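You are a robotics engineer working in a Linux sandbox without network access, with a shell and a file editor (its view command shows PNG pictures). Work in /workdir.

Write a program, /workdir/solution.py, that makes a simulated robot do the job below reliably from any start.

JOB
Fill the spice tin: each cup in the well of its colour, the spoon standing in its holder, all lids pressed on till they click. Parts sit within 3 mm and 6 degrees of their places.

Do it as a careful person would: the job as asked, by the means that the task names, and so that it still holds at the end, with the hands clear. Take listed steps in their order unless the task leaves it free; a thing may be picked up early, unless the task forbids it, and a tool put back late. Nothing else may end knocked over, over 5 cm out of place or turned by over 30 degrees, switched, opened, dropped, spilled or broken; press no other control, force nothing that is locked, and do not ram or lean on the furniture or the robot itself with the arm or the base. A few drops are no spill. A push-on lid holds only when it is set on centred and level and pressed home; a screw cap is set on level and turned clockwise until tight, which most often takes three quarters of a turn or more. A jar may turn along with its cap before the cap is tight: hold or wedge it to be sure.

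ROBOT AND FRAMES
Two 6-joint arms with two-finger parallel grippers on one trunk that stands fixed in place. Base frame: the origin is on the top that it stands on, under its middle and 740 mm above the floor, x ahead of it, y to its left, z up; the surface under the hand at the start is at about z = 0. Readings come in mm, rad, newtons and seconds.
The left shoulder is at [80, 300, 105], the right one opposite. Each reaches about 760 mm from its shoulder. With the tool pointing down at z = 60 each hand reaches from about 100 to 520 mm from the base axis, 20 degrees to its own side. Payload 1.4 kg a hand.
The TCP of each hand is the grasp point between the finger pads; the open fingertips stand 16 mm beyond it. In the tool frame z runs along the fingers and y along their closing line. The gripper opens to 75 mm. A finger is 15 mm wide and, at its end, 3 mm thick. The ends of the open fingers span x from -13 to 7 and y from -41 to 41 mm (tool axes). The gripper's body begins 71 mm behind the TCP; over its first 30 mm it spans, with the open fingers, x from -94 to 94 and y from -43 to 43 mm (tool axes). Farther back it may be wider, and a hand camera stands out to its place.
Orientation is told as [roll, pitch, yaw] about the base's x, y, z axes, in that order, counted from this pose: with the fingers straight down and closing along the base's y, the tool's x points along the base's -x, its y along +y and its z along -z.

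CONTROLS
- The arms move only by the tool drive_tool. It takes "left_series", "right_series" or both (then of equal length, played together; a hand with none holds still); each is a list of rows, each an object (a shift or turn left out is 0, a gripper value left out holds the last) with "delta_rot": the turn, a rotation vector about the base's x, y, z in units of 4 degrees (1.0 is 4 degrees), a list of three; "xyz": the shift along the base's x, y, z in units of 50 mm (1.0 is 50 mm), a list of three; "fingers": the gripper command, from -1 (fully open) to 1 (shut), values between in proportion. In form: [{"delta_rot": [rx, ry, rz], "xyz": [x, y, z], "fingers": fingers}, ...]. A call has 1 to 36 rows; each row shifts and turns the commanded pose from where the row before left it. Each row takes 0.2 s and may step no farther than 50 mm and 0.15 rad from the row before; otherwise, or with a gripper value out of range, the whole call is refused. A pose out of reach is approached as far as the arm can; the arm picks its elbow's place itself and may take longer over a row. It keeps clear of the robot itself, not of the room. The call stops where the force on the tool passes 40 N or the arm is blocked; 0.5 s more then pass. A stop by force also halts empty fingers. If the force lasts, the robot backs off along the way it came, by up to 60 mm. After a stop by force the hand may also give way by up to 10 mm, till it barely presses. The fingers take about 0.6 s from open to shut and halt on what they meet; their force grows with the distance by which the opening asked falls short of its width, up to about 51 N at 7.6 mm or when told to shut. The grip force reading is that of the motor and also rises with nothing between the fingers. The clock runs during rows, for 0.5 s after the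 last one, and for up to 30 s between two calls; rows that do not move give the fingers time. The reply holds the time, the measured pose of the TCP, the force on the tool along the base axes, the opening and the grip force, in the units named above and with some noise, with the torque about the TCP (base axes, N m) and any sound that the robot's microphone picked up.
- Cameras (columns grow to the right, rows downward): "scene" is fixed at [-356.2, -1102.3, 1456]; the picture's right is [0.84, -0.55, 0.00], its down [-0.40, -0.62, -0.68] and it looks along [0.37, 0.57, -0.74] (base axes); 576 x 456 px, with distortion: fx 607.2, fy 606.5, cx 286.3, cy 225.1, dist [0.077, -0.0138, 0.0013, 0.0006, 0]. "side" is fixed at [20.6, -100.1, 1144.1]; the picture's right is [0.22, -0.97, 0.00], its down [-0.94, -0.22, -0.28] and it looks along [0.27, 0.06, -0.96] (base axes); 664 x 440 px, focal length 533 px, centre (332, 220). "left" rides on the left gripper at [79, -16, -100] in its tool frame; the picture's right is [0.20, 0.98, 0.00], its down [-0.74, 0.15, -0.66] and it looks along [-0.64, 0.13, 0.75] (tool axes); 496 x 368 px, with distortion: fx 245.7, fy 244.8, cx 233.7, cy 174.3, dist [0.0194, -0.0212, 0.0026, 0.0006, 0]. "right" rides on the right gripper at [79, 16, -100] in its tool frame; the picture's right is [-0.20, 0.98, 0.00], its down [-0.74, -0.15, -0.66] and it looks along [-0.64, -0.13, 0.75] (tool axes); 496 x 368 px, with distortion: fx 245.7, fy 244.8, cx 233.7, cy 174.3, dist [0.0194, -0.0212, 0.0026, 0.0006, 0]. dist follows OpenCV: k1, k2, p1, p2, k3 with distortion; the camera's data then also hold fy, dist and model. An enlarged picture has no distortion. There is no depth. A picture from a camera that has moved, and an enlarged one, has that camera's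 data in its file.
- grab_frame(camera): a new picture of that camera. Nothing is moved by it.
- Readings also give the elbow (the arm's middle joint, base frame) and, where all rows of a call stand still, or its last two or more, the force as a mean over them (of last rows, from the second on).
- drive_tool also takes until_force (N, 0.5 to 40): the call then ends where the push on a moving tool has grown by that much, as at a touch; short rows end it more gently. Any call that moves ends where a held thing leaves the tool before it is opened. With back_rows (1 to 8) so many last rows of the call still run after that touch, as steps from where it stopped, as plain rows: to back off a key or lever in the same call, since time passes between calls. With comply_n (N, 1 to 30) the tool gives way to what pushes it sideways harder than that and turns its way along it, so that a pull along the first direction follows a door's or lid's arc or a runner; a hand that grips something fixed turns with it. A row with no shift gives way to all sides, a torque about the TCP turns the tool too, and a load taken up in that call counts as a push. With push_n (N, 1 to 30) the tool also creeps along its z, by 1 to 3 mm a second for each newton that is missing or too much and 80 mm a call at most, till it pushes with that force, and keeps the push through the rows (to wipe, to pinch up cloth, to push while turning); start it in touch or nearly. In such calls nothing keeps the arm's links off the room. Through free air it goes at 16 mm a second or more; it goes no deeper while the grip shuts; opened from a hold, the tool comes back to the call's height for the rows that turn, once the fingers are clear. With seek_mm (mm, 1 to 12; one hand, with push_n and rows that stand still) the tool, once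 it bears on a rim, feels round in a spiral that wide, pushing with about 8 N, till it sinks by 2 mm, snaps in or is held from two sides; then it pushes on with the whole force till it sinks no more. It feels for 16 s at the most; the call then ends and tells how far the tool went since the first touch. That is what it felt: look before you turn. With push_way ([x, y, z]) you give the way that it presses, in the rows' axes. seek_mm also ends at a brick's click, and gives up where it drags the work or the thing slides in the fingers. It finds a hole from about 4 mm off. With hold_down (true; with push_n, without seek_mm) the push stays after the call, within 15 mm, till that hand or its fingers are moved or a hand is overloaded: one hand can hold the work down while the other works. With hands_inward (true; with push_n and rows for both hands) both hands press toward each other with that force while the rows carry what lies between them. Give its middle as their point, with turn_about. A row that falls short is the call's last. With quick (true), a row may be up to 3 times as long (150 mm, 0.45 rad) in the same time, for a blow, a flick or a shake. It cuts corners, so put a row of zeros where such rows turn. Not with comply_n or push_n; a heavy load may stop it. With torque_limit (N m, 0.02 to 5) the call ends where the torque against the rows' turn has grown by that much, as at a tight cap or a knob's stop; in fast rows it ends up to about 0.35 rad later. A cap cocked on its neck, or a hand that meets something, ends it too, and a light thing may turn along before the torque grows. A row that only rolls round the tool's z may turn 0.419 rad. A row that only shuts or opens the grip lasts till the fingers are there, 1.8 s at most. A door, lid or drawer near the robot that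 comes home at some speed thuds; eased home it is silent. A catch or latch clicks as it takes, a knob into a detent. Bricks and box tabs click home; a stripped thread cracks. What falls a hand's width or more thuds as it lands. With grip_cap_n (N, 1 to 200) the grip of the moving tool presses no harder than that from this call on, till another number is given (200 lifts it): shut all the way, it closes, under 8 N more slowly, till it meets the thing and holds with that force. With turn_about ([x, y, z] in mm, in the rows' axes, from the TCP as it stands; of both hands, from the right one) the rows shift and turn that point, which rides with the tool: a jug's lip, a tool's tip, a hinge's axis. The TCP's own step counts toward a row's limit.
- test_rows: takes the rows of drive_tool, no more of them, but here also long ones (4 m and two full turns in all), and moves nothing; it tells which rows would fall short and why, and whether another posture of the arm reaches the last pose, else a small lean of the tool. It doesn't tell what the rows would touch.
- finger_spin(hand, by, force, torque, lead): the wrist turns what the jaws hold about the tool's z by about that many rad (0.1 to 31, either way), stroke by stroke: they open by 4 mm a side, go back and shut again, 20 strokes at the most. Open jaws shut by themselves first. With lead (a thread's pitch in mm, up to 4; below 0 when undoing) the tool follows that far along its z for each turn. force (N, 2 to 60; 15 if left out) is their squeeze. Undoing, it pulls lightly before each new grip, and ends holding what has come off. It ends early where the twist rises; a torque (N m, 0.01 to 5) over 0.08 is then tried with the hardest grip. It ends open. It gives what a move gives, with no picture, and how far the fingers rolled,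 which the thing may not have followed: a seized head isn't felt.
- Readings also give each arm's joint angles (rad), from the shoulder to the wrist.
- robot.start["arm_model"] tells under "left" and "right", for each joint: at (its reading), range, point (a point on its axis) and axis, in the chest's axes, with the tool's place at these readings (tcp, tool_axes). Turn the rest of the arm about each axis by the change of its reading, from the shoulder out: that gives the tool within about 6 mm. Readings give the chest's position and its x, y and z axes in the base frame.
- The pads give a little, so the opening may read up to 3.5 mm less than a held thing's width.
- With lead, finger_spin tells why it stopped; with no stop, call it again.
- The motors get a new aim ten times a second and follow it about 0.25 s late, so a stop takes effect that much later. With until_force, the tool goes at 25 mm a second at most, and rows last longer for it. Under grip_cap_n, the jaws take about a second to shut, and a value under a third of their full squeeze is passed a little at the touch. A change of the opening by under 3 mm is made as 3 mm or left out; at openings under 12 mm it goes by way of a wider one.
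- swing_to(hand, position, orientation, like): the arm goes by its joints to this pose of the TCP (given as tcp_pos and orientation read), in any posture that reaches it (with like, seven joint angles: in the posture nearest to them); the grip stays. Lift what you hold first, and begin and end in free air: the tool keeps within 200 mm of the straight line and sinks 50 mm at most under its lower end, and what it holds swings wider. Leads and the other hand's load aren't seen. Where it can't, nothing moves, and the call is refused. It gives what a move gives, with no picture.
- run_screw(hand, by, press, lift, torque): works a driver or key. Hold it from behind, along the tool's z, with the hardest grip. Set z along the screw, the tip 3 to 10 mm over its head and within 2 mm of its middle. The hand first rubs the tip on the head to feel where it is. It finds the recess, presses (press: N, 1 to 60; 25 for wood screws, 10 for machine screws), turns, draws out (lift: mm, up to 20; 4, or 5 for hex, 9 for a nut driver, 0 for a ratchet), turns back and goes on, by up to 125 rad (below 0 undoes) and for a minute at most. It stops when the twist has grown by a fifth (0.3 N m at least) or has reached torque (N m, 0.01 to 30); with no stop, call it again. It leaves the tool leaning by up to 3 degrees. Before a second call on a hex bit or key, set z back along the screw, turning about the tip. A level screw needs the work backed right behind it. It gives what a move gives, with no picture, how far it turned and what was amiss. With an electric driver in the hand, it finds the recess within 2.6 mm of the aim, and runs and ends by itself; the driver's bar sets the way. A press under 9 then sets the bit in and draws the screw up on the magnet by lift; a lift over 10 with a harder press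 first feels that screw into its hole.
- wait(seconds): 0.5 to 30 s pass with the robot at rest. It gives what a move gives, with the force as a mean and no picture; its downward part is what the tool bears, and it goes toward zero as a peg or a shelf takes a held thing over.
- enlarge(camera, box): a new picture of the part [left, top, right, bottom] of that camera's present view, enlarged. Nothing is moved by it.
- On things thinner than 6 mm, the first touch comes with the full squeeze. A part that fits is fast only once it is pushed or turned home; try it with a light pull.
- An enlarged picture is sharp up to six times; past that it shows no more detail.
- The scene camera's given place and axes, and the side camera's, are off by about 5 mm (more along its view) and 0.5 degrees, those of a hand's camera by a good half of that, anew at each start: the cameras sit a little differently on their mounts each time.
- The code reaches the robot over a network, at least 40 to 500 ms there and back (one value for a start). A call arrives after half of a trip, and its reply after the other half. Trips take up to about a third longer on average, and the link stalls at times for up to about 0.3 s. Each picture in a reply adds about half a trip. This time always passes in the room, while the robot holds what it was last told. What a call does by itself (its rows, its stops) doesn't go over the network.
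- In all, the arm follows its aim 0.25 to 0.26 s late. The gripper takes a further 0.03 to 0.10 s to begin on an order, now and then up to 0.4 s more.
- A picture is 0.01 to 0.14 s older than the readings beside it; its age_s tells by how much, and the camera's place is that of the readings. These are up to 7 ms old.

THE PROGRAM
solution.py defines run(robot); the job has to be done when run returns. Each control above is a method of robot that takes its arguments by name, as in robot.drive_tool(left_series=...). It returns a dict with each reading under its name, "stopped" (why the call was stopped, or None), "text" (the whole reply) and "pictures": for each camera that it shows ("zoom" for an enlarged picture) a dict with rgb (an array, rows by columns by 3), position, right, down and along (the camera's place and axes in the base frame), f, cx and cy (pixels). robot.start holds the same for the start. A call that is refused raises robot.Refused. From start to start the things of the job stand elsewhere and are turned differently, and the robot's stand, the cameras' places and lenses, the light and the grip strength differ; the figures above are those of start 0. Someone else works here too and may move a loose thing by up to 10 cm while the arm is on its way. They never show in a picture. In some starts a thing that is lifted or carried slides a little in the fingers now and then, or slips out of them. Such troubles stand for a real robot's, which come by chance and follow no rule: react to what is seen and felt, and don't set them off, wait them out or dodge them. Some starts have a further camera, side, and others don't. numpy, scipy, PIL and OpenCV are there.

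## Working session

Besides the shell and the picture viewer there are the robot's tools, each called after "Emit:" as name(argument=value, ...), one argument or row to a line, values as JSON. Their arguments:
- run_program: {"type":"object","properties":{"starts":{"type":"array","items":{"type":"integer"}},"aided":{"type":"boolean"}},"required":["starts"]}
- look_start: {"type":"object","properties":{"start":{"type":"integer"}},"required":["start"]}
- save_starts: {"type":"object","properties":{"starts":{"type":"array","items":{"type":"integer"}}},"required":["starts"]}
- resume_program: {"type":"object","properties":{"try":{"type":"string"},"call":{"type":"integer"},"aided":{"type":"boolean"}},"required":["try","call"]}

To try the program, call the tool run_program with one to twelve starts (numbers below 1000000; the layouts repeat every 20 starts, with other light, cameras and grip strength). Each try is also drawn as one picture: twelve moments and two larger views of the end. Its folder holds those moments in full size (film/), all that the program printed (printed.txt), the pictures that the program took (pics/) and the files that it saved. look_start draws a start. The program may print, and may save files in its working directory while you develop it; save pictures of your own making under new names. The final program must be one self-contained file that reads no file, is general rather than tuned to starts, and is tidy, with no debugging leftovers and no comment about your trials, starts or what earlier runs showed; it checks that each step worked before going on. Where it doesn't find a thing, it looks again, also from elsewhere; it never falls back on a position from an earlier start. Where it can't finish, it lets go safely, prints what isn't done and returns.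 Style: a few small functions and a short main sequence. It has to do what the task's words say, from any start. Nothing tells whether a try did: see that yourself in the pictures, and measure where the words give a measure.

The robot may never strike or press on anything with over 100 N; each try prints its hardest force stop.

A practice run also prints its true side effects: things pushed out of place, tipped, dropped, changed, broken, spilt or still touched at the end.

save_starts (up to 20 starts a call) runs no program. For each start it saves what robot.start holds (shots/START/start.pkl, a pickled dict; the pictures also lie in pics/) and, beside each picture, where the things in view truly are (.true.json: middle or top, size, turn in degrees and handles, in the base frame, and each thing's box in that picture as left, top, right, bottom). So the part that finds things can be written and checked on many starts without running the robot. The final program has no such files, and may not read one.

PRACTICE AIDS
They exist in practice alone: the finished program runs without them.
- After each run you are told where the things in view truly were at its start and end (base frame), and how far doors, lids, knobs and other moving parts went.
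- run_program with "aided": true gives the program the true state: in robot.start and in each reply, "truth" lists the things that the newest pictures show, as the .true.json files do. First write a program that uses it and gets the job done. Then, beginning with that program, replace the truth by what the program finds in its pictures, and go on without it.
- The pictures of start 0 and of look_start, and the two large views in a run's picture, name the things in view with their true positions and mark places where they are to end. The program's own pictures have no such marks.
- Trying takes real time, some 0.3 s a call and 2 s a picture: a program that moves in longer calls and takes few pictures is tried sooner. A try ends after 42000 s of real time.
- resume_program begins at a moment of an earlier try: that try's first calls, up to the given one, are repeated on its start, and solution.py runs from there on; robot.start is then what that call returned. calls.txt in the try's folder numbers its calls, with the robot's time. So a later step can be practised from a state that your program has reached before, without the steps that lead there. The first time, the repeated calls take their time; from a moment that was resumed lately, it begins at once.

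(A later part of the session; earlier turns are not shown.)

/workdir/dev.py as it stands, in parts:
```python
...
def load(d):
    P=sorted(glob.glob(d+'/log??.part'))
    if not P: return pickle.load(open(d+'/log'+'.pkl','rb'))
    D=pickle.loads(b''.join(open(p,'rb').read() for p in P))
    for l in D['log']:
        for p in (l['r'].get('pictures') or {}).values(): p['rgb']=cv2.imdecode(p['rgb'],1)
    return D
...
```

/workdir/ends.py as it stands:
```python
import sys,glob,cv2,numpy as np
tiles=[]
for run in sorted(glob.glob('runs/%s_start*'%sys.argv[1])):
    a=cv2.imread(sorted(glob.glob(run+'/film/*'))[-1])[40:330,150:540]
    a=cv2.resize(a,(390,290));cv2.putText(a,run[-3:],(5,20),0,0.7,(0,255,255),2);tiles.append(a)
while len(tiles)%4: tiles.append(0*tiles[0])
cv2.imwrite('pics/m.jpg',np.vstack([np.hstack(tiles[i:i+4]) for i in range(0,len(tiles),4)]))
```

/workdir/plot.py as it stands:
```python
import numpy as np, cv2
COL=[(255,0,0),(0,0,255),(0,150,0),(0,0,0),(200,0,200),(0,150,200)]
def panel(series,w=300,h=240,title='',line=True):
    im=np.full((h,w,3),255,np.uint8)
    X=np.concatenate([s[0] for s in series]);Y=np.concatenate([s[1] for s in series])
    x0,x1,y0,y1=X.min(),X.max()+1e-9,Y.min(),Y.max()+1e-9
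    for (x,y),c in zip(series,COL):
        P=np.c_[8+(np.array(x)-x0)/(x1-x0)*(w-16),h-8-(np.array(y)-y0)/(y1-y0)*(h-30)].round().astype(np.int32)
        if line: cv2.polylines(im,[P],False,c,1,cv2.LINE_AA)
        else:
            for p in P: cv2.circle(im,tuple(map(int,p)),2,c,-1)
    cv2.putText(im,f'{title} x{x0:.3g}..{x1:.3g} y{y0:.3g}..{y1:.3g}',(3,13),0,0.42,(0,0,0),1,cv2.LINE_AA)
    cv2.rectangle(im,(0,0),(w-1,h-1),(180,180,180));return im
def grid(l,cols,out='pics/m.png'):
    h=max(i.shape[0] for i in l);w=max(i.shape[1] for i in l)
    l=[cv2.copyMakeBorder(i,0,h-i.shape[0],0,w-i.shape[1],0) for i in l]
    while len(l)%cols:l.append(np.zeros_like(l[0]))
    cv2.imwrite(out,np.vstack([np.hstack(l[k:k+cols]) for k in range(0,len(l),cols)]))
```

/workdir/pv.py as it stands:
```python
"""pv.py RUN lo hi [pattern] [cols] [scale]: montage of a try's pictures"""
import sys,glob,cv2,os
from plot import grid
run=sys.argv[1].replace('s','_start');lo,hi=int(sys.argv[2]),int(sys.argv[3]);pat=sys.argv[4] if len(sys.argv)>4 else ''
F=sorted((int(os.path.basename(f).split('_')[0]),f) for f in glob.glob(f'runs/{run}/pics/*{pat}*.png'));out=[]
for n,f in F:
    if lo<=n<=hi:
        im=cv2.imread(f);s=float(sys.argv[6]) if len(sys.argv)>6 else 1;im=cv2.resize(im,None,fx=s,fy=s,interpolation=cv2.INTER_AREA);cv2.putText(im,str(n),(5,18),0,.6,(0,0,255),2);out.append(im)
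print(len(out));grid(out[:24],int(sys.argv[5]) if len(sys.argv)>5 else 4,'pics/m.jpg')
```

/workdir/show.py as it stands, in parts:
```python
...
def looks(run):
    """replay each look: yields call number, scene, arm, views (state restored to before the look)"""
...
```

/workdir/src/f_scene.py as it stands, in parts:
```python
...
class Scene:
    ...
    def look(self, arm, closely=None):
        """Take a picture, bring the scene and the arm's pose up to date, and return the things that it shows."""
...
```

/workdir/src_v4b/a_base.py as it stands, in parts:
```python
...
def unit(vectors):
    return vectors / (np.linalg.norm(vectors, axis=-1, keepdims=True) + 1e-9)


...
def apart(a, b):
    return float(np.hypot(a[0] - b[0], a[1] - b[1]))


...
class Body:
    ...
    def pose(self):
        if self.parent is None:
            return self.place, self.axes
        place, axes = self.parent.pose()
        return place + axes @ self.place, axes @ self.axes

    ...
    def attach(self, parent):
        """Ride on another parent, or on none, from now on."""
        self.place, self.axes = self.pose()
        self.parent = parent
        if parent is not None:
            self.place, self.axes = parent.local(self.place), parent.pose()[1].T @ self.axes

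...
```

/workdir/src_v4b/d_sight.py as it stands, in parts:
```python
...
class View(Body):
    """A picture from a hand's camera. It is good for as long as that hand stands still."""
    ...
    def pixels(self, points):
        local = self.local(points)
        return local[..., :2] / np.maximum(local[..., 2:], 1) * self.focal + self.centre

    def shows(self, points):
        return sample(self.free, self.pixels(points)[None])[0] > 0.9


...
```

Emit:
run_program(
  starts=[301,303,304,305,307,308,309,310,311,312],
)

```text
start 301: the program ran to its end; ended at 1369 s after 578 calls; force stops 0; side effects: none; picture: runs/052_start301/film.png
truly, at the start (base frame, mm): round spice tin middle [345.0, -199.0, 25.0], turned -89.0 degrees; little brass spoon middle [412.0, 263.0, 30.0], turned -89.0 degrees; mustard cup middle [207.0, -16.0, 25.0], turned -89.0 degrees; masoor cup middle [206.0, 76.0, 25.0], turned -89.0 degrees; turmeric cup middle [205.0, 168.0, 25.0], turned -89.0 degrees; fennel cup middle [203.0, 260.0, 25.0], turned -89.0 degrees; cumin cup middle [311.0, -14.0, 25.0], turned -89.0 degrees; chilli cup middle [310.0, 78.0, 25.0], turned -89.0 degrees; urad cup middle [309.0, 170.0, 25.0], turned -89.0 degrees; clear cup lid middle [307.0, 262.0, 16.0], turned -89.0 degrees; clear cup lid middle [414.0, 79.0, 16.0], turned -89.0 degrees; clear cup lid middle [413.0, 171.0, 16.0], turned -89.0 degrees; clear cup lid middle [197.0, -387.0, 16.0], turned -92.0 degrees; clear cup lid middle [301.0, -391.0, 16.0], turned -92.0 degrees; clear cup lid middle [405.0, -394.0, 16.0], turned -92.0 degrees; big window lid middle [292.0, -565.0, 30.0], turned -92.0 degrees
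truly, at the end (base frame, mm): round spice tin middle [344.0, -199.0, 25.0], turned -89.0 degrees; little brass spoon middle [428.0, -197.0, 38.0], turned -89.0 degrees; mustard cup middle [208.0, -16.0, 25.0], turned -89.0 degrees; masoor cup middle [205.0, 76.0, 25.0], turned -89.0 degrees; turmeric cup middle [220.0, 180.0, 32.0], turned 135.0 degrees; fennel cup middle [204.0, 260.0, 25.0], turned -89.0 degrees; cumin cup middle [312.0, -14.0, 25.0], turned -89.0 degrees; chilli cup middle [322.0, 77.0, 25.0], turned -97.0 degrees; urad cup middle [309.0, 170.0, 25.0], turned -89.0 degrees; clear cup lid middle [308.0, 262.0, 16.0], turned -89.0 degrees; clear cup lid middle [416.0, -13.0, 16.0], turned -89.0 degrees; clear cup lid middle [414.0, 79.0, 16.0], turned -89.0 degrees; clear cup lid middle [197.0, -387.0, 16.0], turned -92.0 degrees; clear cup lid middle [301.0, -391.0, 16.0], turned -92.0 degrees; clear cup lid middle [405.0, -394.0, 16.0], turned -92.0 degrees; big window lid middle [292.0, -565.0, 30.0], turned -92.0 degrees
Trouble with the turmeric cup: stopped in row 7 (right hand): the held thing left the tool; the commanded pose is now the measured one
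Trouble with the turmeric cup: the turmeric is not to be found
Trouble with the turmeric cup: the turmeric is not to be found
Trouble with the turmeric cup: the turmeric is not to be found
Trouble with the turmeric cup: the turmeric is not to be found
Trouble with the turmeric cup: the turmeric is not to be found
Not done: the turmeric cup, the urad cup, the mustard cup, the chilli cup, the cumin cup, the fennel cup, the masoor cup, squaring the spoon again, the lid of the turmeric cup, the lid of the urad cup, the lid of the mustard cup, the lid of the chilli cup, the lid of the cumin cup, the lid of the fennel cup, the lid of the masoor cup, the big lid

start 303: the program ran to its end; ended at 1457 s after 939 calls; force stops 0; side effects: none; picture: runs/052_start303/film.png
truly, at the start (base frame, mm): round spice tin middle [388.0, -107.0, 25.0], turned -91.0 degrees; little brass spoon middle [445.0, 349.0, 30.0], turned -89.0 degrees; mustard cup middle [240.0, 71.0, 25.0], turned -89.0 degrees; masoor cup middle [239.0, 163.0, 25.0], turned -89.0 degrees; turmeric cup middle [238.0, 255.0, 25.0], turned -89.0 degrees; fennel cup middle [237.0, 347.0, 25.0], turned -89.0 degrees; cumin cup middle [344.0, 72.0, 25.0], turned -89.0 degrees; chilli cup middle [343.0, 164.0, 25.0], turned -89.0 degrees; urad cup middle [342.0, 256.0, 25.0], turned -89.0 degrees; clear cup lid middle [341.0, 348.0, 16.0], turned -89.0 degrees; clear cup lid middle [448.0, 73.0, 16.0], turned -89.0 degrees; clear cup lid middle [447.0, 165.0, 16.0], turned -89.0 degrees; clear cup lid middle [446.0, 257.0, 16.0], turned -89.0 degrees; clear cup lid middle [251.0, -276.0, 16.0], turned -90.0 degrees; clear cup lid middle [355.0, -277.0, 16.0], turned -90.0 degrees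; clear cup lid middle [459.0, -277.0, 16.0], turned -90.0 degrees
truly, at the end (base frame, mm): round spice tin middle [389.0, -107.0, 25.0], turned -91.0 degrees; little brass spoon middle [471.0, -109.0, 38.0], turned -91.0 degrees; mustard cup middle [443.0, -77.0, 25.0], turned -105.0 degrees; masoor cup middle [336.0, -76.0, 25.0], turned 169.0 degrees; turmeric cup middle [389.0, -108.0, 25.0], turned 170.0 degrees; fennel cup middle [389.0, -45.0, 25.0], turned -147.0 degrees; cumin cup middle [335.0, -136.0, 25.0], turned -129.0 degrees; chilli cup middle [387.0, -168.0, 25.0], turned -125.0 degrees; urad cup middle [441.0, -139.0, 25.0], turned 139.0 degrees; clear cup lid middle [336.0, -76.0, 53.0], turned 166.0 degrees; clear cup lid middle [335.0, -136.0, 53.0], turned -162.0 degrees; clear cup lid middle [387.0, -168.0, 53.0], turned 173.0 degrees; clear cup lid middle [389.0, -45.0, 53.0], turned 177.0 degrees; clear cup lid middle [389.0, -108.0, 53.0], turned -60.0 degrees; clear cup lid middle [441.0, -139.0, 53.0], turned -73.0 degrees; clear cup lid middle [443.0, -77.0, 53.0], turned -64.0 degrees
Trouble with the urad cup: stopped in row 8 (left hand): the held thing left the tool; the commanded pose is now the measured one
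Trouble with the chilli cup: stopped in row 5 (left hand): the held thing left the tool; the commanded pose is now the measured one
Trouble with the lid of the chilli cup: the lid is not to be seen
The tin is filled and closed.

start 304: the program ran to its end; ended at 1218 s after 789 calls; force stops 0; side effects: none; picture: runs/052_start304/film.png
truly, at the start (base frame, mm): round spice tin middle [361.0, -272.0, 25.0], turned -89.0 degrees; little brass spoon middle [447.0, 208.0, 30.0], turned -88.0 degrees; mustard cup middle [250.0, -76.0, 25.0], turned -88.0 degrees; masoor cup middle [246.0, 16.0, 25.0], turned -88.0 degrees; turmeric cup middle [242.0, 108.0, 25.0], turned -88.0 degrees; fennel cup middle [239.0, 200.0, 25.0], turned -88.0 degrees; cumin cup middle [354.0, -72.0, 25.0], turned -88.0 degrees; chilli cup middle [350.0, 20.0, 25.0], turned -88.0 degrees; urad cup middle [346.0, 112.0, 25.0], turned -88.0 degrees; clear cup lid middle [343.0, 204.0, 16.0], turned -88.0 degrees; clear cup lid middle [458.0, -68.0, 16.0], turned -88.0 degrees; clear cup lid middle [454.0, 24.0, 16.0], turned -88.0 degrees; clear cup lid middle [450.0, 116.0, 16.0], turned -88.0 degrees; clear cup lid middle [240.0, -447.0, 16.0], turned -89.0 degrees; clear cup lid middle [344.0, -445.0, 16.0], turned -89.0 degrees; clear cup lid middle [448.0, -442.0, 16.0], turned -89.0 degrees
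truly, at the end (base frame, mm): round spice tin middle [365.0, -272.0, 25.0], turned -89.0 degrees; little brass spoon middle [447.0, -271.0, 38.0], turned -90.0 degrees; mustard cup middle [417.0, -240.0, 25.0], turned -86.0 degrees; masoor cup middle [312.0, -241.0, 25.0], turned -174.0 degrees; turmeric cup middle [365.0, -271.0, 25.0], turned -147.0 degrees; fennel cup middle [365.0, -210.0, 25.0], turned 117.0 degrees; cumin cup middle [312.0, -303.0, 25.0], turned -113.0 degrees; chilli cup middle [365.0, -333.0, 25.0], turned -65.0 degrees; urad cup middle [418.0, -302.0, 25.0], turned 178.0 degrees; clear cup lid middle [312.0, -303.0, 53.0], turned 175.0 degrees; clear cup lid middle [417.0, -240.0, 53.0], turned -106.0 degrees; clear cup lid middle [365.0, -333.0, 53.0], turned -176.0 degrees; clear cup lid middle [365.0, -210.0, 53.0], turned -161.0 degrees; clear cup lid middle [312.0, -241.0, 53.0], turned -37.0 degrees; clear cup lid middle [365.0, -271.0, 53.0], turned -57.0 degrees; clear cup lid middle [418.0, -302.0, 53.0], turned -70.0 degrees
The tin is filled and closed.

start 305: the program ran to its end; ended at 1751 s after 937 calls; force stops 0; side effects: none; picture: runs/052_start305/film.png
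truly, at the start (base frame, mm): round spice tin middle [378.0, -204.0, 25.0], turned -92.0 degrees; little brass spoon middle [468.0, 253.0, 30.0], turned -90.0 degrees; mustard cup middle [260.0, -23.0, 25.0], turned -90.0 degrees; masoor cup middle [260.0, 69.0, 25.0], turned -90.0 degrees; turmeric cup middle [260.0, 161.0, 25.0], turned -90.0 degrees; fennel cup middle [260.0, 253.0, 25.0], turned -90.0 degrees; cumin cup middle [364.0, -23.0, 25.0], turned -90.0 degrees; chilli cup middle [364.0, 69.0, 25.0], turned -90.0 degrees; urad cup middle [364.0, 161.0, 25.0], turned -90.0 degrees; clear cup lid middle [364.0, 253.0, 16.0], turned -90.0 degrees; clear cup lid middle [468.0, -23.0, 16.0], turned -90.0 degrees; clear cup lid middle [468.0, 69.0, 16.0], turned -90.0 degrees; clear cup lid middle [468.0, 161.0, 16.0], turned -90.0 degrees; clear cup lid middle [244.0, -387.0, 16.0], turned -87.0 degrees; clear cup lid middle [347.0, -382.0, 16.0], turned -87.0 degrees; clear cup lid middle [451.0, -377.0, 16.0], turned -87.0 degrees
truly, at the end (base frame, mm): round spice tin middle [381.0, -204.0, 25.0], turned -92.0 degrees; little brass spoon middle [462.0, -206.0, 38.0], turned -92.0 degrees; mustard cup middle [434.0, -176.0, 25.0], turned -96.0 degrees; masoor cup middle [328.0, -172.0, 25.0], turned 175.0 degrees; turmeric cup middle [380.0, -203.0, 25.0], turned -95.0 degrees; fennel cup middle [384.0, -143.0, 25.0], turned -87.0 degrees; cumin cup middle [327.0, -233.0, 25.0], turned -117.0 degrees; chilli cup middle [379.0, -266.0, 25.0], turned -68.0 degrees; urad cup middle [432.0, -236.0, 25.0], turned -177.0 degrees; clear cup lid middle [327.0, -233.0, 53.0], turned 179.0 degrees; clear cup lid middle [434.0, -176.0, 53.0], turned -143.0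 degrees; clear cup lid middle [379.0, -266.0, 53.0], turned -168.0 degrees; clear cup lid middle [384.0, -143.0, 53.0], turned -155.0 degrees; clear cup lid middle [328.0, -172.0, 53.0], turned -40.0 degrees; clear cup lid middle [380.0, -203.0, 53.0], turned -56.0 degrees; clear cup lid middle [432.0, -236.0, 53.0], turned -67.0 degrees
Trouble with squaring the spoon again: the spoon does not face the middle of the tin
The tin is filled and closed.

start 307: the program ran to its end; ended at 1288 s after 840 calls; force stops 0; side effects: none; picture: runs/052_start307/film.png
truly, at the start (base frame, mm): round spice tin middle [332.0, -100.0, 25.0], turned -90.0 degrees; little brass spoon middle [408.0, 353.0, 30.0], turned -94.0 degrees; mustard cup middle [182.0, 93.0, 25.0], turned -94.0 degrees; masoor cup middle [188.0, 184.0, 25.0], turned -94.0 degrees; turmeric cup middle [194.0, 276.0, 25.0], turned -94.0 degrees; fennel cup middle [201.0, 368.0, 25.0], turned -94.0 degrees; cumin cup middle [285.0, 85.0, 25.0], turned -94.0 degrees; chilli cup middle [292.0, 177.0, 25.0], turned -94.0 degrees; urad cup middle [298.0, 269.0, 25.0], turned -94.0 degrees; clear cup lid middle [304.0, 361.0, 16.0], turned -94.0 degrees; clear cup lid middle [389.0, 78.0, 16.0], turned -94.0 degrees; clear cup lid middle [395.0, 170.0, 16.0], turned -94.0 degrees; clear cup lid middle [402.0, 262.0, 16.0], turned -94.0 degrees; clear cup lid middle [206.0, -277.0, 16.0], turned -94.0 degrees; clear cup lid middle [310.0, -285.0, 16.0], turned -94.0 degrees; clear cup lid middle [414.0, -293.0, 16.0], turned -94.0 degrees
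truly, at the end (base frame, mm): round spice tin middle [335.0, -100.0, 25.0], turned -90.0 degrees; little brass spoon middle [417.0, -99.0, 38.0], turned -90.0 degrees; mustard cup middle [387.0, -69.0, 25.0], turned -120.0 degrees; masoor cup middle [282.0, -70.0, 25.0], turned 124.0 degrees; turmeric cup middle [335.0, -100.0, 25.0], turned 151.0 degrees; fennel cup middle [336.0, -38.0, 25.0], turned -165.0 degrees; cumin cup middle [282.0, -131.0, 25.0], turned -141.0 degrees; chilli cup middle [335.0, -161.0, 25.0], turned -137.0 degrees; urad cup middle [388.0, -131.0, 25.0], turned 128.0 degrees; clear cup lid middle [336.0, -38.0, 53.0], turned 159.0 degrees; clear cup lid middle [387.0, -69.0, 53.0], turned -162.0 degrees; clear cup lid middle [335.0, -161.0, 53.0], turned 178.0 degrees; clear cup lid middle [282.0, -131.0, 53.0], turned 172.0 degrees; clear cup lid middle [282.0, -70.0, 53.0], turned -32.0 degrees; clear cup lid middle [335.0, -100.0, 53.0], turned -63.0 degrees; clear cup lid middle [388.0, -131.0, 53.0], turned -69.0 degrees
The tin is filled and closed.

start 308: the program ran to its end; ended at 1612 s after 918 calls; force stops 0; side effects: none; picture: runs/052_start308/film.png
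truly, at the start (base frame, mm): round spice tin middle [406.0, -83.0, 25.0], turned -88.0 degrees; little brass spoon middle [449.0, 377.0, 30.0], turned -88.0 degrees; mustard cup middle [252.0, 93.0, 25.0], turned -88.0 degrees; masoor cup middle [248.0, 185.0, 25.0], turned -88.0 degrees; turmeric cup middle [245.0, 277.0, 25.0], turned -88.0 degrees; fennel cup middle [241.0, 369.0, 25.0], turned -88.0 degrees; cumin cup middle [356.0, 97.0, 25.0], turned -88.0 degrees; chilli cup middle [352.0, 189.0, 25.0], turned -88.0 degrees; urad cup middle [348.0, 281.0, 25.0], turned -88.0 degrees; clear cup lid middle [345.0, 373.0, 16.0], turned -88.0 degrees; clear cup lid middle [460.0, 102.0, 16.0], turned -88.0 degrees; clear cup lid middle [456.0, 193.0, 16.0], turned -88.0 degrees; clear cup lid middle [452.0, 285.0, 16.0], turned -88.0 degrees; clear cup lid middle [246.0, -291.0, 16.0], turned -90.0 degrees; clear cup lid middle [350.0, -292.0, 16.0], turned -90.0 degrees; clear cup lid middle [454.0, -293.0, 16.0], turned -90.0 degrees
truly, at the end (base frame, mm): round spice tin middle [406.0, -83.0, 25.0], turned -88.0 degrees; little brass spoon middle [489.0, -81.0, 38.0], turned -88.0 degrees; mustard cup middle [459.0, -51.0, 25.0], turned -100.0 degrees; masoor cup middle [352.0, -54.0, 25.0], turned 134.0 degrees; turmeric cup middle [406.0, -84.0, 25.0], turned 165.0 degrees; fennel cup middle [406.0, -22.0, 25.0], turned -129.0 degrees; cumin cup middle [354.0, -115.0, 25.0], turned -125.0 degrees; chilli cup middle [408.0, -143.0, 25.0], turned -134.0 degrees; urad cup middle [460.0, -112.0, 25.0], turned 131.0 degrees; clear cup lid middle [352.0, -54.0, 53.0], turned 158.0 degrees; clear cup lid middle [408.0, -143.0, 53.0], turned -175.0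 degrees; clear cup lid middle [354.0, -115.0, 53.0], turned -176.0 degrees; clear cup lid middle [406.0, -22.0, 53.0], turned 178.0 degrees; clear cup lid middle [406.0, -84.0, 53.0], turned -54.0 degrees; clear cup lid middle [460.0, -112.0, 53.0], turned -67.0 degrees; clear cup lid middle [459.0, -51.0, 53.0], turned -59.0 degrees
Trouble with the fennel cup: the fennel is not to be seen
Trouble with the lid of the chilli cup: the lid is not to be seen
The tin is filled and closed.

start 309: the program ran to its end; ended at 1455 s after 776 calls; force stops 0; side effects: none; picture: runs/052_start309/film.png
truly, at the start (base frame, mm): round spice tin middle [404.0, -248.0, 25.0], turned -88.0 degrees; little brass spoon middle [464.0, 210.0, 30.0], turned -92.0 degrees; mustard cup middle [243.0, -56.0, 25.0], turned -92.0 degrees; masoor cup middle [247.0, 36.0, 25.0], turned -92.0 degrees; turmeric cup middle [251.0, 127.0, 25.0], turned -92.0 degrees; fennel cup middle [255.0, 219.0, 25.0], turned -92.0 degrees; cumin cup middle [347.0, -61.0, 25.0], turned -92.0 degrees; chilli cup middle [351.0, 31.0, 25.0], turned -92.0 degrees; urad cup middle [355.0, 123.0, 25.0], turned -92.0 degrees; clear cup lid middle [359.0, 215.0, 16.0], turned -92.0 degrees; clear cup lid middle [451.0, -65.0, 16.0], turned -92.0 degrees; clear cup lid middle [455.0, 27.0, 16.0], turned -92.0 degrees; clear cup lid middle [459.0, 118.0, 16.0], turned -92.0 degrees; clear cup lid middle [260.0, -425.0, 16.0], turned -90.0 degrees; clear cup lid middle [364.0, -425.0, 16.0], turned -90.0 degrees; clear cup lid middle [468.0, -425.0, 16.0], turned -90.0 degrees
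truly, at the end (base frame, mm): round spice tin middle [405.0, -248.0, 25.0], turned -88.0 degrees; little brass spoon middle [487.0, -244.0, 38.0], turned -89.0 degrees; mustard cup middle [458.0, -216.0, 25.0], turned -98.0 degrees; masoor cup middle [352.0, -218.0, 25.0], turned -176.0 degrees; turmeric cup middle [404.0, -248.0, 25.0], turned -148.0 degrees; fennel cup middle [403.0, -186.0, 25.0], turned 114.0 degrees; cumin cup middle [353.0, -281.0, 25.0], turned -121.0 degrees; chilli cup middle [407.0, -309.0, 25.0], turned -64.0 degrees; urad cup middle [459.0, -276.0, 25.0], turned -175.0 degrees; clear cup lid middle [403.0, -186.0, 53.0], turned -172.0 degrees; clear cup lid middle [458.0, -216.0, 53.0], turned -110.0 degrees; clear cup lid middle [407.0, -309.0, 53.0], turned -173.0 degrees; clear cup lid middle [353.0, -281.0, 53.0], turned -179.0 degrees; clear cup lid middle [352.0, -218.0, 53.0], turned -45.0 degrees; clear cup lid middle [404.0, -248.0, 53.0], turned -60.0 degrees; clear cup lid middle [459.0, -276.0, 53.0], turned -69.0 degrees
The tin is filled and closed.

start 310: the program ran to its end; ended at 1103 s after 721 calls; force stops 0; side effects: none; picture: runs/052_start310/film.png
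truly, at the start (base frame, mm): round spice tin middle [312.0, -303.0, 25.0], turned -87.0 degrees; little brass spoon middle [418.0, 153.0, 30.0], turned -90.0 degrees; mustard cup middle [210.0, -123.0, 25.0], turned -90.0 degrees; masoor cup middle [210.0, -31.0, 25.0], turned -90.0 degrees; turmeric cup middle [210.0, 61.0, 25.0], turned -90.0 degrees; fennel cup middle [210.0, 153.0, 25.0], turned -90.0 degrees; cumin cup middle [314.0, -123.0, 25.0], turned -90.0 degrees; chilli cup middle [314.0, -31.0, 25.0], turned -90.0 degrees; urad cup middle [314.0, 61.0, 25.0], turned -90.0 degrees; clear cup lid middle [314.0, 153.0, 16.0], turned -90.0 degrees; clear cup lid middle [418.0, -123.0, 16.0], turned -90.0 degrees; clear cup lid middle [418.0, -31.0, 16.0], turned -90.0 degrees; clear cup lid middle [418.0, 61.0, 16.0], turned -90.0 degrees; clear cup lid middle [210.0, -475.0, 16.0], turned -90.0 degrees; clear cup lid middle [314.0, -475.0, 16.0], turned -90.0 degrees; clear cup lid middle [418.0, -475.0, 16.0], turned -90.0 degrees
truly, at the end (base frame, mm): round spice tin middle [314.0, -303.0, 25.0], turned -87.0 degrees; little brass spoon middle [396.0, -299.0, 38.0], turned -88.0 degrees; mustard cup middle [365.0, -270.0, 25.0], turned -95.0 degrees; masoor cup middle [260.0, -275.0, 25.0], turned 180.0 degrees; turmeric cup middle [313.0, -303.0, 25.0], turned -162.0 degrees; fennel cup middle [311.0, -241.0, 25.0], turned 113.0 degrees; cumin cup middle [262.0, -336.0, 25.0], turned -108.0 degrees; chilli cup middle [318.0, -365.0, 25.0], turned 118.0 degrees; urad cup middle [368.0, -332.0, 25.0], turned -147.0 degrees; clear cup lid middle [262.0, -336.0, 53.0], turned 134.0 degrees; clear cup lid middle [368.0, -332.0, 53.0], turned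 -123.0 degrees; clear cup lid middle [260.0, -275.0, 53.0], turned -140.0 degrees; clear cup lid middle [318.0, -365.0, 53.0], turned -162.0 degrees; clear cup lid middle [311.0, -241.0, 53.0], turned -30.0 degrees; clear cup lid middle [313.0, -303.0, 53.0], turned -53.0 degrees; clear cup lid middle [365.0, -270.0, 53.0], turned -58.0 degrees
Trouble with the lid of the chilli cup: the lid is not to be seen
The tin is filled and closed.

start 311: the program ran to its end; ended at 1765 s after 936 calls; force stops 0; side effects: none; picture: runs/052_start311/film.png
truly, at the start (base frame, mm): round spice tin middle [400.0, -115.0, 25.0], turned -98.0 degrees; little brass spoon middle [451.0, 371.0, 30.0], turned -88.0 degrees; mustard cup middle [252.0, 89.0, 25.0], turned -88.0 degrees; masoor cup middle [249.0, 181.0, 25.0], turned -88.0 degrees; turmeric cup middle [246.0, 273.0, 25.0], turned -88.0 degrees; fennel cup middle [243.0, 365.0, 25.0], turned -88.0 degrees; cumin cup middle [355.0, 92.0, 25.0], turned -88.0 degrees; chilli cup middle [353.0, 184.0, 25.0], turned -88.0 degrees; urad cup middle [350.0, 276.0, 25.0], turned -88.0 degrees; clear cup lid middle [347.0, 368.0, 16.0], turned -88.0 degrees; clear cup lid middle [459.0, 95.0, 16.0], turned -88.0 degrees; clear cup lid middle [457.0, 187.0, 16.0], turned -88.0 degrees; clear cup lid middle [454.0, 279.0, 16.0], turned -88.0 degrees; clear cup lid middle [239.0, -297.0, 16.0], turned -90.0 degrees; clear cup lid middle [343.0, -297.0, 16.0], turned -90.0 degrees; clear cup lid middle [447.0, -297.0, 16.0], turned -90.0 degrees
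truly, at the end (base frame, mm): round spice tin middle [399.0, -115.0, 25.0], turned -98.0 degrees; little brass spoon middle [482.0, -126.0, 38.0], turned -99.0 degrees; mustard cup middle [457.0, -92.0, 25.0], turned -109.0 degrees; masoor cup middle [351.0, -77.0, 25.0], turned 127.0 degrees; turmeric cup middle [399.0, -115.0, 25.0], turned 163.0 degrees; fennel cup middle [409.0, -54.0, 25.0], turned -150.0 degrees; cumin cup middle [342.0, -137.0, 25.0], turned -136.0 degrees; chilli cup middle [391.0, -175.0, 25.0], turned -142.0 degrees; urad cup middle [448.0, -152.0, 25.0], turned 125.0 degrees; clear cup lid middle [409.0, -54.0, 53.0], turned 157.0 degrees; clear cup lid middle [457.0, -92.0, 53.0], turned -171.0 degrees; clear cup lid middle [391.0, -175.0, 53.0], turned 174.0 degrees; clear cup lid middle [342.0, -137.0, 53.0], turned 167.0 degrees; clear cup lid middle [351.0, -77.0, 53.0], turned -40.0 degrees; clear cup lid middle [399.0, -115.0, 53.0], turned -62.0 degrees; clear cup lid middle [448.0, -152.0, 53.0], turned -69.0 degrees
The tin is filled and closed.

start 312: the program ran to its end; ended at 1285 s after 845 calls; force stops 0; side effects: none; picture: runs/052_start312/film.png
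truly, at the start (base frame, mm): round spice tin middle [375.0, -151.0, 25.0], turned -96.0 degrees; little brass spoon middle [455.0, 309.0, 30.0], turned -95.0 degrees; mustard cup middle [225.0, 51.0, 25.0], turned -95.0 degrees; masoor cup middle [233.0, 142.0, 25.0], turned -95.0 degrees; turmeric cup middle [240.0, 234.0, 25.0], turned -95.0 degrees; fennel cup middle [247.0, 326.0, 25.0], turned -95.0 degrees; cumin cup middle [329.0, 42.0, 25.0], turned -95.0 degrees; chilli cup middle [336.0, 134.0, 25.0], turned -95.0 degrees; urad cup middle [344.0, 226.0, 25.0], turned -95.0 degrees; clear cup lid middle [351.0, 318.0, 16.0], turned -95.0 degrees; clear cup lid middle [440.0, 126.0, 16.0], turned -95.0 degrees; clear cup lid middle [447.0, 218.0, 16.0], turned -95.0 degrees; clear cup lid middle [249.0, -339.0, 16.0], turned -90.0 degrees; clear cup lid middle [353.0, -338.0, 16.0], turned -90.0 degrees; clear cup lid middle [457.0, -337.0, 16.0], turned -90.0 degrees; big window lid middle [352.0, -513.0, 30.0], turned -90.0 degrees
truly, at the end (base frame, mm): round spice tin middle [376.0, -151.0, 25.0], turned -96.0 degrees; little brass spoon middle [458.0, -159.0, 38.0], turned -97.0 degrees; mustard cup middle [433.0, -126.0, 25.0], turned -122.0 degrees; masoor cup middle [328.0, -115.0, 25.0], turned 157.0 degrees; turmeric cup middle [375.0, -151.0, 25.0], turned 167.0 degrees; fennel cup middle [383.0, -91.0, 25.0], turned -146.0 degrees; cumin cup middle [321.0, -177.0, 25.0], turned -139.0 degrees; chilli cup middle [371.0, -213.0, 25.0], turned -136.0 degrees; urad cup middle [425.0, -188.0, 25.0], turned 89.0 degrees; clear cup lid middle [383.0, -91.0, 53.0], turned 153.0 degrees; clear cup lid middle [433.0, -126.0, 53.0], turned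 -112.0 degrees; clear cup lid middle [371.0, -213.0, 53.0], turned 170.0 degrees; clear cup lid middle [321.0, -177.0, 53.0], turned 166.0 degrees; clear cup lid middle [328.0, -115.0, 53.0], turned -37.0 degrees; clear cup lid middle [375.0, -151.0, 53.0], turned -56.0 degrees; clear cup lid middle [425.0, -188.0, 53.0], turned -65.0 degrees
The tin is filled and closed.
```

```bash
cd /workdir; python ends.py 052; cat x8.py o.py 2>/dev/null | head -60; ls runs | grep ^036
```

```text
# drop practice: each thing is let go once somewhere along a carry
_carry=carry;DROP={}
def carry(arm, goal, axes):
    if DROP.get('armed') and (DROP['rng'].random()<0.35 or apart(goal,DROP['S'].tin.place)<90):
        DROP['armed']=False;f=DROP['rng'].uniform(.1,1);tcp,ax=holding_pose(arm, at_height(goal, arm.held.grip.carry + 3), axes)
        F=arm.follow
        def cut(path,**o):
            n=max(2,int(round(f*len(path))));F(path[:n-1]);F(path[n-1:n+1],opening=arm.width+14)
        arm.follow=cut;arm.swing(tcp,ax);del arm.follow
        arm.grip(0);arm.robot.wait(seconds=2);nm={'lid':'cup lid','big lid':'window'}.get(arm.held.name,arm.held.name)
        T=sum((arm.robot.grab_frame(camera=c)['truth'] for c in('scene',arm.side)),[])
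        tin=[t for t in T if 'tin' in t['name']];T=sorted([t for t in T if nm in t['name'] and not (nm=='cup lid' and t['centre'][2]==53 and t['tilt']==0)],key=lambda t:apart(t['centre'],arm.place))
        note('TROUBLE','DROP',arm.held.name,arm.place[:2].round(),*([T[0]['centre'],T[0]['tilt'],'r',tin and round(apart(T[0]['centre'],tin[0]['centre']))] if T else []))
        raise Trouble('left the tool')
    _carry(arm,goal,axes)
_search=search
def search(scene,name):
    if DROP.get('lost')==name: raise Trouble('lost')
    DROP['lost']=name;_search(scene,name);DROP['lost']=None
def report(t):
    note('TROUBLE' if not t.endswith(('lost','left the tool')) else 'T',t[13:])
def run(robot):
    robot,S=begin(robot)
    DROP.update(S=S,rng=np.random.default_rng(int(abs(robot.start['left_tcp_pos'][0]*1000+robot.start['right_tcp_pos'][2]*10))))
    try:
        for step in job_steps():
            if STOP in step[0]: break
            DROP['armed']=WHICH(step[0]);DROP['lost']=None
            if not persist(S,*step): note('TROUBLE','FAILED',step[0])
        persist(S,'parking',park_both)
    finally: robot.save()
STOP='lid';WHICH=lambda s:'cup' in s
036_start60
036_start61
036_start64
036_start73
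```

View /workdir/pics/m.jpg

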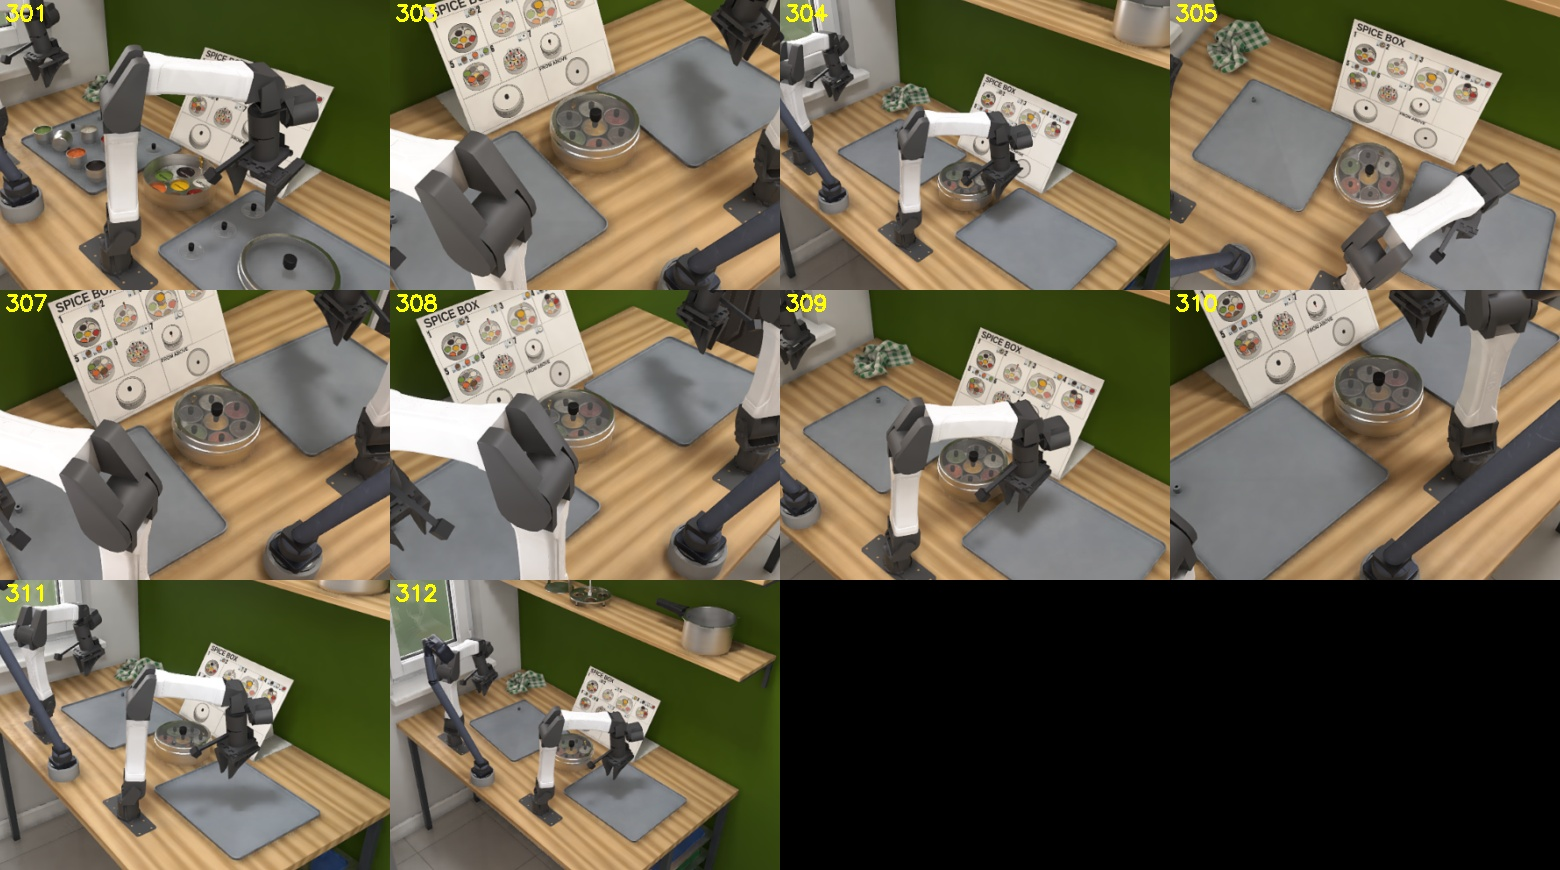

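```bash
cd /workdir && grep -h DROP runs/036*/notes.txt | cut -c1-110; python pv.py 052s301 95 175 '' 6 0.5; nproc; free -g | head -2
```

```text
[144] TROUBLE DROP turmeric [302.0, -76.0] [227.0, -112.0, 28.0] 79 r 152
[259] TROUBLE DROP urad [249.0, -86.0] [117.0, -74.0, 28.0] 90 r 301
[358] TROUBLE DROP mustard [445.0, -130.0] [402.0, -88.0, 33.0] 0 r 60
[482] TROUBLE DROP chilli [298.0, -107.0] [251.0, -80.0, 21.0] 0 r 172
[533] TROUBLE DROP cumin [341.0, -32.0] [329.0, -14.0, 21.0] 0 r 156
[664] TROUBLE DROP fennel [384.0, -87.0] [290.0, -89.0, 28.0] 90 r 133
[827] TROUBLE DROP masoor [294.0, -76.0] [180.0, -91.0, 28.0] 79 r 252
[157] TROUBLE DROP turmeric [300.0, -82.0] [261.0, -42.0, 35.0] 51 r 178
[300] TROUBLE DROP urad [273.0, 10.0] [249.0, 16.0, 32.0] 90 r 235
[415] TROUBLE DROP mustard [378.0, -158.0] [345.0, -138.0, 33.0] 73 r 61
[516] TROUBLE DROP chilli [337.0, -212.0] [319.0, -179.0, 40.0] 79 r 33
[629] TROUBLE DROP cumin [301.0, -159.0] [251.0, -97.0, 28.0] 79 r 139
[762] TROUBLE DROP fennel [272.0, -80.0] [230.0, -48.0, 29.0] 11 r 190
[929] TROUBLE DROP masoor [264.0, -100.0] [242.0, -45.0, 29.0] 10 r 185
[129] TROUBLE DROP turmeric [326.0, -168.0] [309.0, -105.0, 29.0] 11 r 175
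[191] TROUBLE DROP urad [324.0, 55.0] [339.0, 93.0, 25.0] 0 r 366
[247] TROUBLE DROP mustard [414.0, -237.0] [361.0, -207.0, 32.0] 79 r 65
[353] TROUBLE DROP chilli [352.0, -78.0] [336.0, 38.0, 32.0] 90 r 311
[439] TROUBLE DROP cumin [317.0, -250.0] [181.0, -302.0, 28.0] 90 r 182
[560] TROUBLE DROP fennel [352.0, -198.0] [318.0, -153.0, 31.0] 55 r 127
[703] TROUBLE DROP masoor [266.0, -66.0] [250.0, -9.0, 25.0] 0 r 285
[157] TROUBLE DROP turmeric [273.0, 124.0] [255.0, 164.0, 25.0] 0 r 380
[253] TROUBLE DROP urad [381.0, -146.0] [348.0, -146.0, 33.0] 70 r 56
[354] TROUBLE DROP mustard [297.0, -56.0] [263.0, -27.0, 25.0] 0 r 199
[413] TROUBLE DROP chilli [355.0, 13.0] [354.0, 59.0, 25.0] 0 r 261
[466] TROUBLE DROP cumin [325.0, -145.0] [181.0, -199.0, 28.0] 90 r 179
[600] TROUBLE DROP fennel [310.0, -91.0] [22.0, -111.0, 28.0] 90 r 350
[707] TROUBLE DROP masoor [299.0, -185.0] [207.0, -92.0, 21.0] 180 r 188
36
2
               total        used        free      shared  buff/cache   available
Mem:               3           0           3           0           0           3
```

View /workdir/pics/m.jpg

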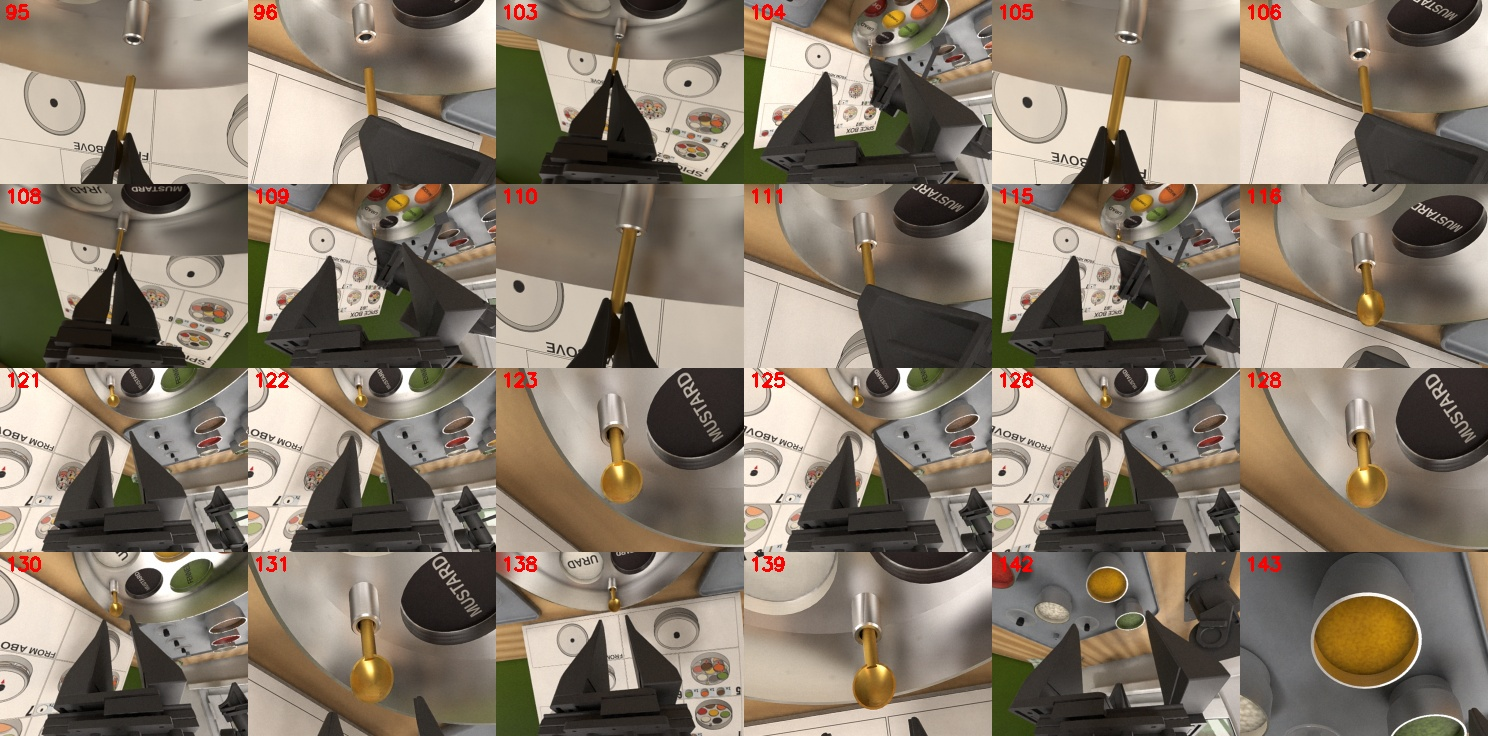

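```bash
cd /workdir && python pv.py 052s301 144 200 '' 5 0.6; sed -n 145,162p runs/052_start301/calls.txt | cut -c1-150
```

```text
20
145 231.7 s grab_frame
146 234.0 s drive_tool
147 234.2 s grab_frame
148 238.6 s drive_tool
149 242.9 s drive_tool
150 243.1 s grab_frame
151 245.5 s drive_tool
152 245.7 s grab_frame
153 248.2 s drive_tool
154 248.4 s grab_frame
155 253.0 s drive_tool
156 256.7 s drive_tool
157 256.9 s grab_frame
158 259.6 s drive_tool
159 259.7 s grab_frame
160 264.6 s drive_tool
161 268.2 s drive_tool
162 268.4 s grab_frame
```

View /workdir/pics/m.jpg

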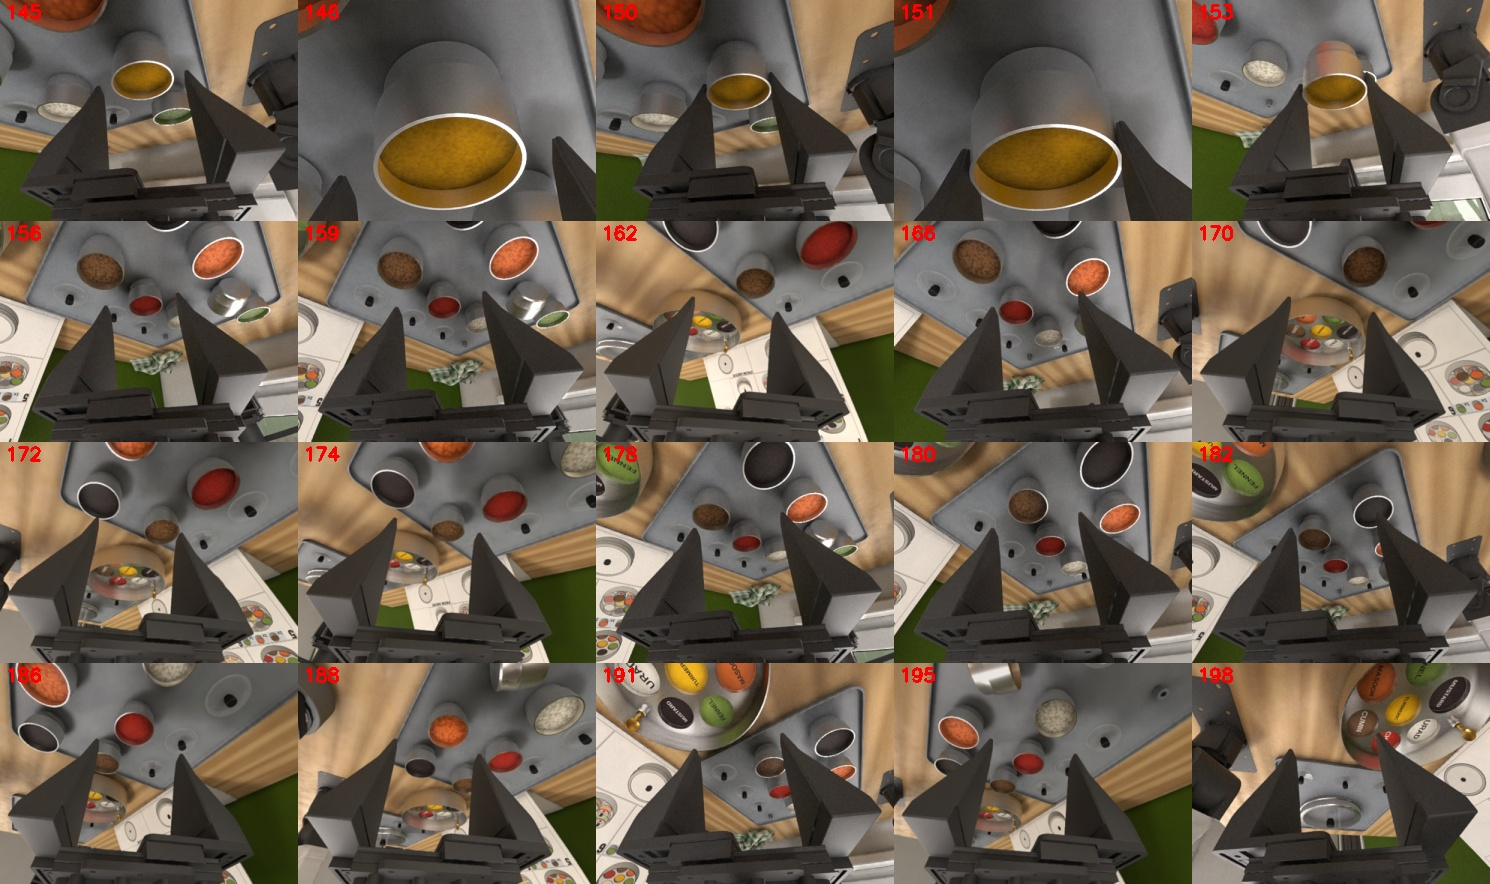

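```bash
cd /workdir && cat > t51.py <<'EOF'
# collect views of lying cups from the drop practice
from show import *
out=[]
for run in ['036_start60','036_start61','036_start64','036_start73']:
    L=load('runs/'+run)['log'];TT={i+1:l['r'].get('truth') for i,l in enumerate(L) if l['name']=='grab_frame'};del L;got={}
    for n,make in looks(run):
        T=TT.get(n) or [];ly=[t for t in T if t['name'].endswith(' cup') and 75<t.get('tilt',0)<100 and t['centre'][2]<33]
        if not ly: continue
        try: S,a,V=make()
        except KeyError: continue
        if a.held: continue
        for t in ly:
            c=np.array(t['centre'])+a.shift*[1,1,0];v=V[0];key=(t['name'],a.side)
            pts=c+np.array(list(itertools.product((-22,22),repeat=3)))
            if v.shows(pts).all() and unit(v.pose()[0]-c)[2]>0.6 and apart(c,S.tin.place)>110 and all(apart(a.place,p)>40 for p in got.get(key,[])) and len(got.get(key,[]))<3:
                got.setdefault(key,[]).append(a.place);S.look(a);v=copy.copy(v);v.attach(None);v.rgb=(v.rgb*255).astype(np.uint8)
                th=[copy.copy(x) for x in S.things]
                for x in th: x.attach(None)
                out.append(dict(run=run,n=n,view=v.__dict__,things=[(x.name,x.place,x.axes) for x in th],t=t,c=c,all=[np.array(u['centre'])+a.shift*[1,1,0] for u in T if u['name'].endswith(' cup') and u.get('tilt',0)>30]));break
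    print(run,len(out),flush=True)
pickle.dump(out,open('lying.pkl','wb'));print(out[0]['t'])
ims=[]
for d in out[::2]:
    v=View.__new__(View);v.__dict__=d['view'];u=v.pixels(d['c']);im=cv2.resize(cv2.getRectSubPix(v.rgb[...,::-1].copy(),(130,130),tuple(u)),None,fx=1.7,fy=1.7,interpolation=cv2.INTER_CUBIC);ims.append(im)
grid(ims[:24],8,'pics/m.jpg')
EOF
timeout 570 python t51.py
```

```text
036_start60 12
036_start61 26
036_start64 33
036_start73 36
{'name': 'turmeric cup', 'centre': [227.0, -112.0, 28.0], 'size': [56.0, 56.0, 42.0], 'yaw': 157.0, 'tilt': 79, 'foot_top_z': [-13.0, 69.0]}
```

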